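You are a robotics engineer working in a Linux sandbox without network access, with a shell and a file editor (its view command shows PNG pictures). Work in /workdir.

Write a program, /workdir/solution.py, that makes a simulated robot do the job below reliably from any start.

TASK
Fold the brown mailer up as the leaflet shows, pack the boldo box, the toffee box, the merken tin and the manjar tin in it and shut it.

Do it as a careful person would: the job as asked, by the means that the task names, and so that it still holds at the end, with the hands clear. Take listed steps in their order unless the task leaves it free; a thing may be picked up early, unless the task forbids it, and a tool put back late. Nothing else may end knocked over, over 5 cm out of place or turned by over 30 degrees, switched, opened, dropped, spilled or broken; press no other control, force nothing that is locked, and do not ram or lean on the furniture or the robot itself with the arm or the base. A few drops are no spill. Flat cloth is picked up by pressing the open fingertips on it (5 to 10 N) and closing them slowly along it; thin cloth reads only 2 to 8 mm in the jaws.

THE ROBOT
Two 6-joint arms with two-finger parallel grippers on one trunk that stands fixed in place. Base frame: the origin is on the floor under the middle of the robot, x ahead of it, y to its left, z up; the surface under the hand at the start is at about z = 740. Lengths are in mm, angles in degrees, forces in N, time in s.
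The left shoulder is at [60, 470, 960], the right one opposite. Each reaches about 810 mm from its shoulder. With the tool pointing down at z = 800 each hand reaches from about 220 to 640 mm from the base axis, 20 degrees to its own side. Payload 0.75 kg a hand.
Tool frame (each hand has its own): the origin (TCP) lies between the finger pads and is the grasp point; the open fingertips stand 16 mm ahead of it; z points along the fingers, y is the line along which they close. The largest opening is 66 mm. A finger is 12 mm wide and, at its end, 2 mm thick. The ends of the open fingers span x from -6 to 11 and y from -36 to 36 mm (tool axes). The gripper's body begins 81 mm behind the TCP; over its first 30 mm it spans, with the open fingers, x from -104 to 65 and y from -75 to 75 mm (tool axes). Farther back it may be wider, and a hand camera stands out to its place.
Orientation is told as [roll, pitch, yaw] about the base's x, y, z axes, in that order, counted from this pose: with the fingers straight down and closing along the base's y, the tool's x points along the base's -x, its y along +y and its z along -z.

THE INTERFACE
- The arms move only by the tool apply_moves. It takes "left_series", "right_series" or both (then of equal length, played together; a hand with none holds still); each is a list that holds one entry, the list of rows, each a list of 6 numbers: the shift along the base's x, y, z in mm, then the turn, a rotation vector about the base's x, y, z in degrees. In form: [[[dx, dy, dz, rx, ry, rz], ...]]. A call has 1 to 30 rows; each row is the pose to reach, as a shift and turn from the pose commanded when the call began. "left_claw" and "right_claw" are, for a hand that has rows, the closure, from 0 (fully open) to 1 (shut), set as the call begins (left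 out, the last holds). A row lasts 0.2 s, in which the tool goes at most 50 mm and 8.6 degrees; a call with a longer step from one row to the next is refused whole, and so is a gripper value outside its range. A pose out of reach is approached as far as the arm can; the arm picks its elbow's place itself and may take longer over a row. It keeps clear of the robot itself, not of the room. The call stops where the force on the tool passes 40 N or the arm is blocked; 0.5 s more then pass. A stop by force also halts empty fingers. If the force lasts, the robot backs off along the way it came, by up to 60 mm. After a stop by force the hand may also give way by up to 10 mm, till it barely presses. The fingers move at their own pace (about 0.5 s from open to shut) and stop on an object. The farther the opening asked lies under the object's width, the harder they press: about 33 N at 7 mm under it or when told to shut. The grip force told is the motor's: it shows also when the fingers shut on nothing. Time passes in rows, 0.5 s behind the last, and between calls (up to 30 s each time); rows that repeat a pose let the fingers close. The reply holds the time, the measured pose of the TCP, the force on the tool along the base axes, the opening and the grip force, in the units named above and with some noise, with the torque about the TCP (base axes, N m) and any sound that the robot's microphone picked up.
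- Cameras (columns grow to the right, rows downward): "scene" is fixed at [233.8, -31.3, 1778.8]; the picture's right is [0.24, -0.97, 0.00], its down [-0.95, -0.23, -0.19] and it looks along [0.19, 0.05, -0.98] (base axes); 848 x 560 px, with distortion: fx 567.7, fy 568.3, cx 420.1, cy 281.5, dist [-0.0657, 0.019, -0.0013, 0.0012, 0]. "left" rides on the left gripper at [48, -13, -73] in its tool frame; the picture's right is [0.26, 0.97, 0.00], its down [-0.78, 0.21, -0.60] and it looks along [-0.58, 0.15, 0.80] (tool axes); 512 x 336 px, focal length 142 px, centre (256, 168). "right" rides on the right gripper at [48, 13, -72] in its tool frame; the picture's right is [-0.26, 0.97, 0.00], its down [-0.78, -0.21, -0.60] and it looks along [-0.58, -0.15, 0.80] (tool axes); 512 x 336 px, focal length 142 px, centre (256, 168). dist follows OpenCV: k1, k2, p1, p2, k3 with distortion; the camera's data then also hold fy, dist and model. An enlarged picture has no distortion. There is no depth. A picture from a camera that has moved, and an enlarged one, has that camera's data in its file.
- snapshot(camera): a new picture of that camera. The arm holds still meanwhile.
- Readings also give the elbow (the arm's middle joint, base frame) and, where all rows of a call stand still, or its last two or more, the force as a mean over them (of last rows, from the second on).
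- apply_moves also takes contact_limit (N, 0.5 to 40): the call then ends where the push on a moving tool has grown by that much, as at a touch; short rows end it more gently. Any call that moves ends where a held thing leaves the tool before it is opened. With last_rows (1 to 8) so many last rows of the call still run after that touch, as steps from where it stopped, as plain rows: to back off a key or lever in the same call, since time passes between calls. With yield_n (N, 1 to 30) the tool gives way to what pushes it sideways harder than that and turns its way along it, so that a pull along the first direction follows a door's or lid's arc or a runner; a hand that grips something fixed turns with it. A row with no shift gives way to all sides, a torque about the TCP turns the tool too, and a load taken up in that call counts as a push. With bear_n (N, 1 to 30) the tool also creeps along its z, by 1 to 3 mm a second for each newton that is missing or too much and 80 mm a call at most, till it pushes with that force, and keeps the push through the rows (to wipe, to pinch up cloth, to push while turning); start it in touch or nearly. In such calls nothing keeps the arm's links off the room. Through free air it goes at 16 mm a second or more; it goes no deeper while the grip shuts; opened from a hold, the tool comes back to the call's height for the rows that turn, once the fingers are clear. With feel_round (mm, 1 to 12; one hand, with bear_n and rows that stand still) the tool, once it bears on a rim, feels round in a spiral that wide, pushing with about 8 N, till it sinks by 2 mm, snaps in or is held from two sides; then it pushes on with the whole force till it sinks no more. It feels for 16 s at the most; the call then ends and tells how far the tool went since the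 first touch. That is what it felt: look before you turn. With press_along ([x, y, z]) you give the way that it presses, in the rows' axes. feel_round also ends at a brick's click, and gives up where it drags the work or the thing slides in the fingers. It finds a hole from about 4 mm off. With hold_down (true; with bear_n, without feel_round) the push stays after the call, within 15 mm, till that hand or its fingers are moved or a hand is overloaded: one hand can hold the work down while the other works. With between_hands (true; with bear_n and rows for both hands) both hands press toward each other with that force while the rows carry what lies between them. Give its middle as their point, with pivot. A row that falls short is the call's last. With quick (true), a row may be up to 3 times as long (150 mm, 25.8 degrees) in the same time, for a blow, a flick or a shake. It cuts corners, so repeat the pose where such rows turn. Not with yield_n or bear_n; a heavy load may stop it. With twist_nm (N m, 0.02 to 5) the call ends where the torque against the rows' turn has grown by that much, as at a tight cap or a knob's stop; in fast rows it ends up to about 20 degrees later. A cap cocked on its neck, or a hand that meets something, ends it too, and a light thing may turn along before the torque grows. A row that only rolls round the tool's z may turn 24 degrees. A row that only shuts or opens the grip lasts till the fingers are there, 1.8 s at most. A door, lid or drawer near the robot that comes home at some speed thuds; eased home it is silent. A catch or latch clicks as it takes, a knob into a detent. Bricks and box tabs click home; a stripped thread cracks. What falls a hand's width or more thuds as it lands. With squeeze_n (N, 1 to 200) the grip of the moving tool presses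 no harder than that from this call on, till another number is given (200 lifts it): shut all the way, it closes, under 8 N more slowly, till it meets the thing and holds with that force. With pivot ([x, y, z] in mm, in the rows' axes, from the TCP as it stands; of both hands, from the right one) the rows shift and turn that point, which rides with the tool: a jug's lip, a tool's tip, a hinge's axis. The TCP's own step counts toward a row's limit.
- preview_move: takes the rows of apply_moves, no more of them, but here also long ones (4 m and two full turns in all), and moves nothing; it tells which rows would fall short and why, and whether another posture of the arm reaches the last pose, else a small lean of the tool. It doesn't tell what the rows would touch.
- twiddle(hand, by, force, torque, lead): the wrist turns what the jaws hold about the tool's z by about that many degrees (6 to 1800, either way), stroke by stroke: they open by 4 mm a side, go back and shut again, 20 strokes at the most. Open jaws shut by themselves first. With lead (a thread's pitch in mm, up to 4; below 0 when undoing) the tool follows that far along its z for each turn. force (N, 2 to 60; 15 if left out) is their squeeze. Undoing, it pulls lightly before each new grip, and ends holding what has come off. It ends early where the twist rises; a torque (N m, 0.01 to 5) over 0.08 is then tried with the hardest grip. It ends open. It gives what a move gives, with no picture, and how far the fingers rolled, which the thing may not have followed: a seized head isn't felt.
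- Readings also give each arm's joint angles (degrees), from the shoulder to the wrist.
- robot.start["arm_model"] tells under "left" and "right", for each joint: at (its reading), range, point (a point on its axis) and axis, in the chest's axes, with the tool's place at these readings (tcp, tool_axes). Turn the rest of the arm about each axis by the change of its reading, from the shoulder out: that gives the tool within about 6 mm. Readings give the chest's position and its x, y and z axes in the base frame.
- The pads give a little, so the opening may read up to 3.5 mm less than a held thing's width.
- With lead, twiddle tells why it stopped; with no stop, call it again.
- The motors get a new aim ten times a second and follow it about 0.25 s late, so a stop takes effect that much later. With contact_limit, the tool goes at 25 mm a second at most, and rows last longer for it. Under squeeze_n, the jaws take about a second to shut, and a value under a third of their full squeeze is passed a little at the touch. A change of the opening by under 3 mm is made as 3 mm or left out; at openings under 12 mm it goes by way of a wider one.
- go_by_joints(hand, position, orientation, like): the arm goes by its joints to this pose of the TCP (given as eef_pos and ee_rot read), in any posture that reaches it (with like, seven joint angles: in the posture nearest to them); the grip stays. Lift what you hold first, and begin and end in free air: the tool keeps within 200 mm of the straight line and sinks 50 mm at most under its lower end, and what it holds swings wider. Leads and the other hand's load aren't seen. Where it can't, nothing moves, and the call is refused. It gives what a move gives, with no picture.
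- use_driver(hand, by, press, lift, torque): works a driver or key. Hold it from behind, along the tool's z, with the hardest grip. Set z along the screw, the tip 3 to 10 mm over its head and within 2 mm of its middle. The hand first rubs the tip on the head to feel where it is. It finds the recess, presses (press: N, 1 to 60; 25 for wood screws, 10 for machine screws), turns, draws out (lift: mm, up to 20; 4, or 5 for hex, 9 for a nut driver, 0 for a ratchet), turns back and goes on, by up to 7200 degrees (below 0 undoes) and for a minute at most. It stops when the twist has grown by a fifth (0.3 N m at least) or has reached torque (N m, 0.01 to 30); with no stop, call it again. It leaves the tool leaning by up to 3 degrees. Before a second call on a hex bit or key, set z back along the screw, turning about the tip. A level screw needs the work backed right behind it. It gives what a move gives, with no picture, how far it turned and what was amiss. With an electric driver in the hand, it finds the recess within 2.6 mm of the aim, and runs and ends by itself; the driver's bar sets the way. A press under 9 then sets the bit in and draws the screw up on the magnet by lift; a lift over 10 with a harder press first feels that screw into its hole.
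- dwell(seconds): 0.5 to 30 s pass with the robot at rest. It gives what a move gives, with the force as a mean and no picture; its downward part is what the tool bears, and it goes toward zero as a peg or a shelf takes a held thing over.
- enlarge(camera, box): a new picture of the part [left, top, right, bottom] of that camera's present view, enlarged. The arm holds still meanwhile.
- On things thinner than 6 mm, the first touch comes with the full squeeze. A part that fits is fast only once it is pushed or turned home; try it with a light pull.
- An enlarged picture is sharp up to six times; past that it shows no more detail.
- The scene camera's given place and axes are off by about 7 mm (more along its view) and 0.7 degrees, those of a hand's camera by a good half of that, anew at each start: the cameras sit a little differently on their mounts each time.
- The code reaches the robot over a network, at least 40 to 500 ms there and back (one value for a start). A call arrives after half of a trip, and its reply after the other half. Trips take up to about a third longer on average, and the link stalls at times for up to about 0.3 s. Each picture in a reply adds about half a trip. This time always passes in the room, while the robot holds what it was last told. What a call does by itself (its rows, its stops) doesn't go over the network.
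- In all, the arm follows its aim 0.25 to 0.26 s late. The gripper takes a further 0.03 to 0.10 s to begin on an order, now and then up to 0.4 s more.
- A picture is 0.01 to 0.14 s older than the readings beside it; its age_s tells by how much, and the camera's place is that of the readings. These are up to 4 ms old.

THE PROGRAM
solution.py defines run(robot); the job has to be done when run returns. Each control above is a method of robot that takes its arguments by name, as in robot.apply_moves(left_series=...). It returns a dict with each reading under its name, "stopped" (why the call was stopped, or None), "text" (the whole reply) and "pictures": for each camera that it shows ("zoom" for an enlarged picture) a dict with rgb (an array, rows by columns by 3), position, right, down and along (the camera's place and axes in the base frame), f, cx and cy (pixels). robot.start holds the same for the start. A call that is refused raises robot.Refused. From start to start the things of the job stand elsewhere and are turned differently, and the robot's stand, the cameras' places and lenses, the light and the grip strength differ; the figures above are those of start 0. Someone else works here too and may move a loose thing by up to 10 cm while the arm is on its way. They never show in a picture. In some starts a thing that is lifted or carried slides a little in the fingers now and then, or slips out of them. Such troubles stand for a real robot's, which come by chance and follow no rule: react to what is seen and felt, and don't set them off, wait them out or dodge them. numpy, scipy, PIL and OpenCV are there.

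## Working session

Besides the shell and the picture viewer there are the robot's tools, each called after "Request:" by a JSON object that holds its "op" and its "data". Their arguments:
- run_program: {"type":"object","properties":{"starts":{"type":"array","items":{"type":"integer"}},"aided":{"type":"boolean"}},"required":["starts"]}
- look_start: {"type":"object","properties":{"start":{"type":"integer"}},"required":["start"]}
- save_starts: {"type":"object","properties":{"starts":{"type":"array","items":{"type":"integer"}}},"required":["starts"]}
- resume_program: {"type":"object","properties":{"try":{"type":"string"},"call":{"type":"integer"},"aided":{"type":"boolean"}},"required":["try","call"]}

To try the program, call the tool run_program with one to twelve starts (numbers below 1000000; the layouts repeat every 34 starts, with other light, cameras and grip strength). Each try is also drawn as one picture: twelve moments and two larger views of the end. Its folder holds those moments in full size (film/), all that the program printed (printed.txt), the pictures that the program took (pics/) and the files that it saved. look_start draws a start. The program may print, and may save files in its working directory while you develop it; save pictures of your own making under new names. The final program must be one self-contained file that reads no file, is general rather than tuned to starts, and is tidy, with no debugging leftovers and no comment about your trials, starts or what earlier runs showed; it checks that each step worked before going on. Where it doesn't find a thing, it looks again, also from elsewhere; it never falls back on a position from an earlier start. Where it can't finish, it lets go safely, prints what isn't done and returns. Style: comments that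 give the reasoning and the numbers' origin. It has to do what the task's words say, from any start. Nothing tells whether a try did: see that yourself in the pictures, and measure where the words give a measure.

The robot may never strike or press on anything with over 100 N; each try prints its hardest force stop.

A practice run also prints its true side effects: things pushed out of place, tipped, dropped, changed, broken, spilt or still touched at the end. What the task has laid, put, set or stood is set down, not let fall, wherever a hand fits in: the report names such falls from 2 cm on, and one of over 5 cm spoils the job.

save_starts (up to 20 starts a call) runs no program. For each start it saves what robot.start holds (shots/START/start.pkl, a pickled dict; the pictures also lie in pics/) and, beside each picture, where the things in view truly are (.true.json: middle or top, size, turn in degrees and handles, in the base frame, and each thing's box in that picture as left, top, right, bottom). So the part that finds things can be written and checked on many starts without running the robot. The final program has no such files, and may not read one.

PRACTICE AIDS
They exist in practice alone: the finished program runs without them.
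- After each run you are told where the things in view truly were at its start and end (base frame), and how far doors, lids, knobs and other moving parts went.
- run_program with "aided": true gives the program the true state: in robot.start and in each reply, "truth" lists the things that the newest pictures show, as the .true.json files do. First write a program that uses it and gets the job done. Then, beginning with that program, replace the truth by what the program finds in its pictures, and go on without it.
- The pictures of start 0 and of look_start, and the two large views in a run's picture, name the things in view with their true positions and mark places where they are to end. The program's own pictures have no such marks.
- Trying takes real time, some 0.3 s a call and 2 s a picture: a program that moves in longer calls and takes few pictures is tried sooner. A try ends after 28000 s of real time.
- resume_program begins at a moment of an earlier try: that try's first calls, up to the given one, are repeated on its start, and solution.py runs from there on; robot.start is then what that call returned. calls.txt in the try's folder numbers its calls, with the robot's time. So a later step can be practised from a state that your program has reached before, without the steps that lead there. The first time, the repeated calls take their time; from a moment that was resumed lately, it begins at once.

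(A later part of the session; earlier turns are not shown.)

```bash
cd /workdir; cat src/p1_base.py src/p2_model.py
```

```text
import re

import cv2
import numpy as np
from scipy.ndimage import map_coordinates
from scipy.spatial.transform import Rotation

X, Y, Z = np.eye(3)
DOWN = np.diag([-1.0, 1, -1])       # tool axes with the fingers straight down, closing along y
TIP = np.array([2.5, 0, 16.0])      # midway between the fingertips, in tool axes
HANDS = ('left', 'right')
SIDE = {'left': 1, 'right': -1}


class Failed(Exception):
    """A step could not be done; the text says which."""


def vec(*a):
    return np.array(a, float)


def unit(v):
    return v / np.linalg.norm(v)


def rot(axis, deg=1.0):
    """Rotation matrix of the rotation vector axis * deg (degrees)."""
    x, y, z = np.radians(np.asarray(axis, float) * deg)
    a = (x * x + y * y + z * z) ** 0.5 + 1e-12
    k = np.array([[0, -z, y], [z, 0, -x], [-y, x, 0]]) / a
    return np.eye(3) + np.sin(a) * k + (1 - np.cos(a)) * k @ k


def rvec(R):
    return np.degrees(Rotation.from_matrix(R).as_rotvec())


def cross(a, b):
    return a[..., [1, 2, 0]] * b[..., [2, 0, 1]] - a[..., [2, 0, 1]] * b[..., [1, 2, 0]]


def refine(misses, x, prior, spread, tolerances):
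    """Gauss-Newton steps on misses (in units of their noise), with x held near its prior. Each step
    discounts the misses beyond its tolerance. Returns x and its remaining spread."""
    for tolerance in tolerances:
        r = misses(x)
        J = np.column_stack([(misses(x + 0.01 * step) - r) / 0.01 for step in np.diag(spread)])
        weight = 1 / (1 + (r / tolerance) ** 2)
        inverse = np.linalg.inv(J.T @ (weight[:, None] * J) + np.eye(len(x)))
        x = x - spread * (inverse @ (J.T @ (weight * r) + (x - prior) / spread))
    return x, spread * np.sqrt(np.diag(inverse))


def tool(azimuth, tilt, spin=0.0):
    """Tool axes with the fingers tilted from straight down toward the azimuth, then spun about
    themselves. With no spin the jaws close sideways, at +-90 in the plane of the tilt."""
    return rot(Z, azimuth) @ rot(Y, -tilt) @ DOWN @ rot(Z, spin)


def given_pose(picture):
    """A camera's place and its axes (right, down, along) as the robot tells them."""
    axes = np.column_stack([picture['right'], picture['down'], picture['along']])
    return np.array(picture['position'], float), Rotation.from_matrix(axes).as_matrix()


# ---------------------------------------------------------------- the arms

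class Arm:
    """One arm: where its tool truly is for given readings, and what to command to get there."""

    JOINTS = [0, 1, 3, 4, 5, 6]     # the third of the seven listed joints is a dummy
    # Corrections to the readings, with their expected size: joint zeros (deg), give under
    # gravity (deg per N m), the hand camera's seat (mm, deg) and the arm's foot (mm, deg).
    PRIOR = np.r_[np.zeros(6), 0, 0.25, 0.2, 0, 0, np.zeros(12)]
    SPREAD = np.r_[1, 1, 1, 3, 3, 3, 0.1, 0.2, 0.3, 0.3, 0.3, 3, 3, 3, 0.4, 0.4, 0.4, 10, 10, 10, 0.6, 0.6, 0.6]
    GIVE = vec(0.7, 0.16, 0.14, 0.85, 0.35, 2.0)     # of the joints' servos, degrees per N m

    def __init__(self, hand, start):
        model = start['arm_model'][hand]
        chest = np.array(start['chest position'], float)
        self.hand = hand
        self.zero = np.array(model['at'])[self.JOINTS]
        self.range = np.array(model['range'])[self.JOINTS]
        self.points = np.array(model['point'])[self.JOINTS] + chest
        self.axes = np.array([unit(a) for a in np.array(model['axis'])[self.JOINTS]])
        self.tcp = np.array(model['tcp']) + chest
        self.tcp_axes = Rotation.from_matrix(np.array(model['tool_axes']).T).as_matrix()
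        self.wrist = self.tcp_axes.T @ (self.tcp - self.points[4]) + TIP     # from the wrist to the tip
        self.fix = self.PRIOR.copy()
        self.offset = (-8 * Z, np.eye(3))       # the robot itself allows for about so much sag
        self.parked = self.solve(self.chain, vec(330, 380 * SIDE[hand], 950), DOWN, self.zero)
        self.read(start)
        self.restart()

    def chain(self, q):
        """Tip, tool axes, Jacobian (per degree) and gravity torques at joint angles q."""
        R, t, A, P = np.eye(3), np.zeros(3), np.zeros((6, 3)), np.zeros((6, 3))
        for i in range(6):
            A[i], P[i] = R @ self.axes[i], R @ self.points[i] + t
            r = rot(self.axes[i], q[i] - self.zero[i])
            t, R = t + R @ (self.points[i] - r @ self.points[i]), R @ r
        tcp, R = R @ self.tcp + t, R @ self.tcp_axes
        tip = tcp + R @ TIP
        # Link masses (kg) and their middles, estimated for an arm of this size.
        mass = vec(0, 0.8, 0.35, 0.4, 0.15, 0.65)
        middle = np.array([P[0], 0.3 * P[1] + 0.7 * P[2], (P[2] + P[3]) / 2, (P[3] + P[4]) / 2,
                           P[4] + 45 * R[:, 2], tcp + R @ vec(-15, 0, -105)])
        lever = np.cumsum((mass[:, None] * middle)[::-1], 0)[::-1] - np.cumsum(mass[::-1])[::-1, None] * P
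        gravity = 9.81e-3 * (A * cross(lever, -Z)).sum(1)
        return tip, R, np.vstack([np.radians(cross(A, tip - P)).T, A.T]), gravity

    def true(self, q, fix=None):
        """Like chain, for where the tool truly is when the joints read q."""
        fix = self.fix if fix is None else fix
        gravity = self.chain(q)[3]
        tip, R, J, _ = self.chain(q + fix[:6] + np.r_[0, fix[6:11]] * gravity)
        foot, turn = self.points[1], rot(fix[20:23])
        return foot + turn @ (tip - foot) + fix[17:20], turn @ R, J, gravity

    @staticmethod
    def solve(model, tip, R, q):
        """Joint angles near q at which the model reaches the pose, or None."""
        for _ in range(25):
            p, Q, J, _ = model(q)
            miss = np.r_[tip - p, rvec(R @ Q.T)]
            if np.abs(miss).max() < 0.02:
                return q
            step = np.linalg.solve(J.T @ J + 1e-5 * np.eye(6), J.T @ miss)
            q = q + step * min(1, 25 / np.abs(step).max())
        return None

    def reach(self, tip, R, q):
        """Joint readings for a true pose, or None if it lies within 4 degrees of a joint's stop."""
        q = self.solve(self.true, tip, R, q)
        inside = q is not None and (q > self.range[:, 0] + 4).all() and (q < self.range[:, 1] - 4).all()
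        return q if inside else None

    def posture(self, tip, R, flipped):
        """Joint readings for a true pose, with the wrist bent its usual way or the other; or None."""
        wrist = tip - R @ self.wrist
        q = self.solve(self.chain, wrist + DOWN @ self.wrist, DOWN, self.zero)
        for roll, spin in ((0, 0), (70, 0), (-70, 0), (0, 120), (140, -120), (-140, 120)):
            found = None if q is None else self.solve(self.true, tip, R, np.r_[q[:3], roll, 50, spin])
            if found is not None:
                if (found[4] < 0) != flipped:
                    found = found * (1, 1, 1, 1, -1, 1) + (0, 0, 0, 180, 0, 180)
                return self.reach(tip, R, (found + 180) % 360 - 180)
        return None

    def read(self, reply):
        R = Rotation.from_euler('xyz', reply[self.hand + '_ee_rot'], degrees=True).as_matrix() @ DOWN
        self.reading = (np.array(reply[self.hand + '_eef_pos']) + R @ TIP, R)
        joints = np.array(reply[self.hand + '_joint angles'])[self.JOINTS]
        q = self.solve(self.chain, *self.reading, joints)
        self.q = joints if q is None else q
        self.tip, self.R = self.true(self.q)[:2]
        self.force = np.array(reply[self.hand + '_contact_force'])
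        self.width = reply[self.hand + '_gripper_width']

    def restart(self):
        """Take the present pose as the commanded one, as the robot does after a stop."""
        self.command = self.reading
        self.aim, self.push = (self.tip, self.R), np.zeros(3)
        self.aim_q, self.strain, self.drag = self.q.copy(), np.zeros(6), np.zeros(6)

    def strain_for(self, q, push):
        """How far the soft joints must be commanded beyond q for the tip to push with that force."""
        return self.GIVE * (np.degrees(self.chain(q)[2][:3].T) @ push / 1000)

    def command_for(self, q, strain, drag):
        """The pose to command so that the joints come to rest at q. Each joint stops short by its
        friction on the side it comes from (drag, -1 to 1) and sags under gravity. The numbers
        (degrees, and degrees per N m) were fitted to readings of free moves."""
        gravity = self.chain(q)[3]
        friction = vec(0.09, 0.28 + 0.07 * abs(gravity[1]), 0.45, 0.22, 0.2, 0.18)
        tip, R = self.chain(q + strain + friction * drag - vec(0, 0.15, 0.07, 0.4, 0.25, 0) * gravity)[:2]
        return tip + self.offset[0], self.offset[1] @ R

    def learn(self):
        """In free air, what is left between aim and pose is an offset of the command."""
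        tip, R = self.chain(self.aim_q)[:2]
        self.offset = (self.offset[0] + tip - self.reading[0], R @ self.reading[1].T @ self.offset[1])
        self.aim_q = self.q.copy()

    def seat(self, picture):
        """The hand camera's nominal place and axes, from the tip and in tool axes."""
        tip, R = self.reading
        place, axes = given_pose(picture)
        return R.T @ (place - tip), R.T @ axes

    def camera(self, q, seat, fix=None):
        """The hand camera's true place and axes."""
        fix = self.fix if fix is None else fix
        tip, R = self.true(q, fix)[:2]
        return tip + R @ (seat[0] + fix[11:14]), R @ rot(fix[14:17]) @ seat[1]

    def calibrate(self, sights):
        """Fit the corrections to (joints, seat, measured camera pose); returns the misses in mm."""
        def misses(fix):
            poses = [(self.camera(q, seat, fix), seen) for q, seat, seen in sights]
            return np.array([np.r_[p - seen[0], 3 * rvec(R @ seen[1].T)] for (p, R), seen in poses])

        # A picture places the camera to about 0.4 mm; one degree counts as 3 mm.
        self.fix = refine(lambda f: misses(f).ravel() / 0.4, self.fix, self.PRIOR, self.SPREAD, (30, 4, 2.5, 2.5))[0]
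        self.tip, self.R = self.true(self.q)[:2]
        self.aim = self.true(self.aim_q)[:2]
        return np.linalg.norm(misses(self.fix), axis=1)


class Rig:
    """Moves the fingertips along paths given in true coordinates."""

    def __init__(self, robot):
        self.robot = robot
        self.arm = {h: Arm(h, robot.start) for h in HANDS}

    def take(self, reply):
        if 'left_eef_pos' in reply:
            for arm in self.arm.values():
                arm.read(reply)
        return reply

    def plan(self, ways, speed):
        """Rows for each hand. A way point is (tip, axes) or (tip, axes, force to push with);
        None keeps the tip or the axes as they are."""
        last = {h: (a.aim, a.push, a.aim_q, a.strain, a.drag) for h, a in self.arm.items() if h in ways}
        rows = {h: [] for h in ways}
        for i in range(max(len(w) for w in ways.values())):
            legs = {}
            for h, way in ways.items():
                (p0, R0), f0 = last[h][:2]
                p1, R1, f1 = (*way[min(i, len(way) - 1)], np.zeros(3))[:3]
                legs[h] = (np.zeros(3) if p1 is None else p1 - p0, np.zeros(3) if R1 is None else rvec(R1 @ R0.T), f1 - f0)
            # A row lasts 0.2 s; 6.5 degrees leave room under the limit of 8.6 for friction's share.
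            count = max(max(np.linalg.norm(leg, axis=1) / (0.2 * speed, 6.5, 5)) for leg in legs.values())
            count = max(1, int(np.ceil(count - 1e-6)))
            for h, (shift, turn, rise) in legs.items():
                for _ in range(count):
                    (p, R), push, q0, strain0, drag = last[h]
                    pose, push = (p + shift / count, rot(turn, 1 / count) @ R), push + rise / count
                    q = self.arm[h].reach(*pose, q0)
                    if q is None:
                        raise Failed(f'the {h} hand cannot reach {np.round(pose[0])}')
                    strain = self.arm[h].strain_for(q, push)
                    last[h] = (pose, push, q, strain, np.clip(drag + (q + strain - q0 - strain0) / 0.04, -1, 1))
                    rows[h].append(last[h])
        return rows

    def move(self, ways, speed=150, claw=None, hold=0, free=False, carrying=False, **options):
        """Play way points of one or both hands; returns why the robot stopped, or None.
        free says that the move ends touching nothing, so its miss can be learned from."""
        rows = self.plan(ways, speed)
        steps = {h: [(row, self.arm[h].command_for(*row[2:])) for row in r + r[-1:] * hold] for h, r in rows.items()}
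        for _ in range(40):
            steps = self.within_limits(steps)
            call = dict(options)
            for h, step in steps.items():
                tip, R = self.arm[h].command
                call[h + '_series'] = [[np.r_[p - Q @ TIP - tip + R @ TIP, rvec(Q @ R.T)].tolist() for _, (p, Q) in step[:30]]]
                if claw and h in claw:
                    call[h + '_claw'] = float(claw[h])
            reply = self.take(self.robot.apply_moves(**call))
            stop = reply['stopped'] or ('out of reach' if 'out of reach' in reply['text'] else None)
            if stop and (carrying or 'left the tool' not in stop):
                for arm in self.arm.values():
                    arm.restart()
                return stop
            # Card that gives way between the fingers is told as a lost load; the move then goes on.
            row = re.search(r'in row (\d+)', reply['text']) if stop else None
            done = max(1, int(row[1]) - 1) if row else 30
            for h, step in steps.items():
                arm = self.arm[h]
                (arm.aim, arm.push, arm.aim_q, arm.strain, arm.drag), arm.command = step[:done][-1]
            steps = {h: step[done:] for h, step in steps.items()}
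            rest = len(next(iter(steps.values())))
            if stop:        # a stop takes the push off both hands
                for h, arm in self.arm.items():
                    same = ((arm.aim, arm.push, arm.aim_q, arm.strain, arm.drag), arm.command)
                    steps[h], arm.command = steps.get(h) or [same] * max(rest, 1), arm.reading
            elif not rest:
                break
        for h in (ways if free is True else free or ()):
            self.arm[h].learn()
        return None

    def within_limits(self, steps):
        """Split the rows that the corrections have made longer than 50 mm or 8.6 degrees."""
        out = {h: [] for h in steps}
        last = {h: self.arm[h].command for h in steps}
        for both in zip(*steps.values()):
            legs = {h: (p - last[h][0], rvec(R @ last[h][1].T)) for h, (_, (p, R)) in zip(steps, both)}
            parts = 1 + int(max(max(np.linalg.norm(d) / 46, np.linalg.norm(w) / 8.4) for d, w in legs.values()))
            for h, (row, command) in zip(steps, both):
                out[h] += [(row, (last[h][0] + legs[h][0] * k / parts, rot(legs[h][1], k / parts) @ last[h][1]))
                           for k in range(1, parts + 1)]
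                last[h] = command
        return out

    def swing(self, hand, q, halvings=3):
        """Go by the joints to the angles q, through free air; a way that is refused as too wide is halved."""
        arm = self.arm[hand]
        if np.abs(q - arm.aim_q).max() < 3:
            return
        tip, R = arm.command_for(q, 0, 0)
        angles = Rotation.from_matrix(R @ DOWN).as_euler('xyz', degrees=True)
        try:
            reply = self.take(self.robot.go_by_joints(hand=hand, position=(tip - R @ TIP).tolist(),
                                                      orientation=angles.tolist(), like=np.insert(q, 2, 0).tolist()))
        except self.robot.Refused:
            if not halvings:
                raise Failed(f'the {hand} arm finds no way to {np.round(tip)}')
            half = (arm.aim_q + q) / 2
            half[4] = np.copysign(max(abs(half[4]), 12), half[4])       # a straight wrist has no clear posture
            self.swing(hand, half, halvings - 1)
            return self.swing(hand, q, halvings - 1)
        arm.restart()
        if reply['stopped']:
            raise Failed(f'the {hand} arm was stopped on its way')
        arm.command, arm.aim, arm.aim_q = (tip, R), arm.true(q)[:2], q

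    def park(self, hand):
        """Take the hand up and aside, out of the other's way and of the scene camera's view."""
        arm = self.arm[hand]
        self.swing(hand, np.r_[arm.parked[:3], arm.aim_q[3:]])

    def travel(self, hand, tip, R, flipped=False):
        """Bring the hand to a pose in free air. The wrist is turned round at the parking place."""
        arm = self.arm[hand]
        q = arm.posture(tip, R, flipped)
        if q is None:
            raise Failed(f'the {hand} hand cannot reach {np.round(tip)}')
        if np.abs(q - arm.aim_q)[3:].max() > 45:
            self.park(hand)
            self.swing(hand, np.r_[arm.parked[:3], q[3:]])
        self.swing(hand, q)

    def settle(self, hands, within=0.8):
        """Repeat the last aim in free air till the tips are that close to it."""
        for _ in range(3):
            off = [h for h in hands if np.linalg.norm(self.arm[h].tip - self.arm[h].aim[0]) > within]
            if not off:
                break
            self.move({h: [(None, None)] for h in off}, free=True)

    def picture(self, camera):
        return self.take(self.robot.snapshot(camera=camera))['pictures'][camera]

# ---------------------------------------------------------------- the mailer

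# Flat blank, measured in enlarged pictures: u runs from the floor's middle toward the lid, v to the
# left, w up from the card's middle plane. A panel: its parent, a point and the direction of its
# crease (a positive turn folds it up), and its outline; the left half is given, the right mirrored.
CARD = 2.8
FRONT, LID, TUCK, TUCK_END = 56.5, 115.4, 225.0, 276.5          # creases along u
WING, EAR, OUTER, TOP, INNER, INNER_END = 91.8, 99.8, 103.4, 162.3, 169.0, 224.5    # along v
FRONT_END = 114.0
ACROSS = {
    'floor': (None, None, None, [(FRONT, OUTER), (-FRONT, OUTER)]),
    'front': ('floor', (-FRONT, 0), Y, [(-FRONT, EAR), (-FRONT_END, EAR), (-FRONT_END, 11), (-106, 7), (-104, 0)]),
    'back': ('floor', (FRONT, 0), -Y, [(LID, EAR), (FRONT, EAR)]),
    'lid': ('back', (LID, 0), -Y, [(TUCK, WING), (LID, WING)]),
    'tuck': ('lid', (TUCK, 0), -Y, [(TUCK_END, 66), (274.9, 74), (270.3, 80.8), (263.5, 85.4), (255.5, 87), (TUCK, 87)]),
}
SIDEWAYS = {
    'front ear': ('front', (0, EAR), X, [(-59.5, EAR), (-59.5, 146.5), (-64, 151), (-97, 151), (-111, 127), (-112.5, EAR)]),
    'back ear': ('back', (0, EAR), X, [(112.5, EAR), (111, 127), (97, 151), (64, 151), (59.5, 146.5), (59.5, EAR)]),
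    'outer': ('floor', (0, OUTER), X, [(57.5, OUTER), (57.5, TOP), (-57.5, TOP), (-57.5, OUTER)]),
    'top': ('outer', (0, TOP), X, [(53.5, TOP), (53.5, INNER), (-53.5, INNER), (-53.5, TOP)]),
    'inner': ('top', (0, INNER), X, [(53.2, INNER), (50, INNER_END), (-50, INNER_END), (-53.2, INNER)]),
    'wing': ('lid', (0, WING), X, [(218, WING), (200, 141), (164, 141), (141, 127), (129.5, 116.5), (122, 107), (116.5, WING)]),
}


def all_panels():
    panels = {}
    for name, (parent, point, axis, half) in ACROSS.items():
        panels[name] = (parent, point, axis, np.array(half + [(u, -v) for u, v in half[::-1] if v]))
    for hand, s in SIDE.items():
        for name, (parent, point, axis, outline) in SIDEWAYS.items():
            parent = parent if parent in ACROSS else f'{hand} {parent}'
            panels[f'{hand} {name}'] = (parent, (0, s * point[1]), s * axis, np.array(outline[::s]) * (1, s))
    return panels


PANELS = all_panels()


class Mailer:
    """Where the mailer lies and how far each crease is folded."""

    def __init__(self, origin, yaw, folds=None):
        self.origin, self.yaw = np.array(origin, float), yaw       # the table under the floor's middle
        self.folds = {name: 0.0 for name in PANELS if name != 'floor'} | (folds or {})

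    def but(self, folds):
        return Mailer(self.origin, self.yaw, self.folds | folds)

    def at(self, u, v, z=0.0):
        """A point given in the mailer's own axes, z above the table."""
        return self.origin + rot(Z, self.yaw) @ vec(u, v, z)

    def along(self, u, v, z=0.0):
        return rot(Z, self.yaw) @ vec(u, v, z)

    def own(self, point):
        return rot(Z, -self.yaw) @ (point - self.origin)

    def frame(self, name):
        """Turn and shift that take a panel's flat (u, v, w) to the base frame."""
        parent, point, axis, _ = PANELS[name]
        if parent is None:
            return rot(Z, self.yaw), self.origin + CARD / 2 * Z
        R, t = self.frame(parent)
        turn, point = rot(axis, self.folds[name]), vec(*point, 0)
        return R @ turn, t + R @ (point - turn @ point)

    def on(self, name, u, v, w=0.0):
        R, t = self.frame(name)
        return R @ vec(u, v, w) + t
```

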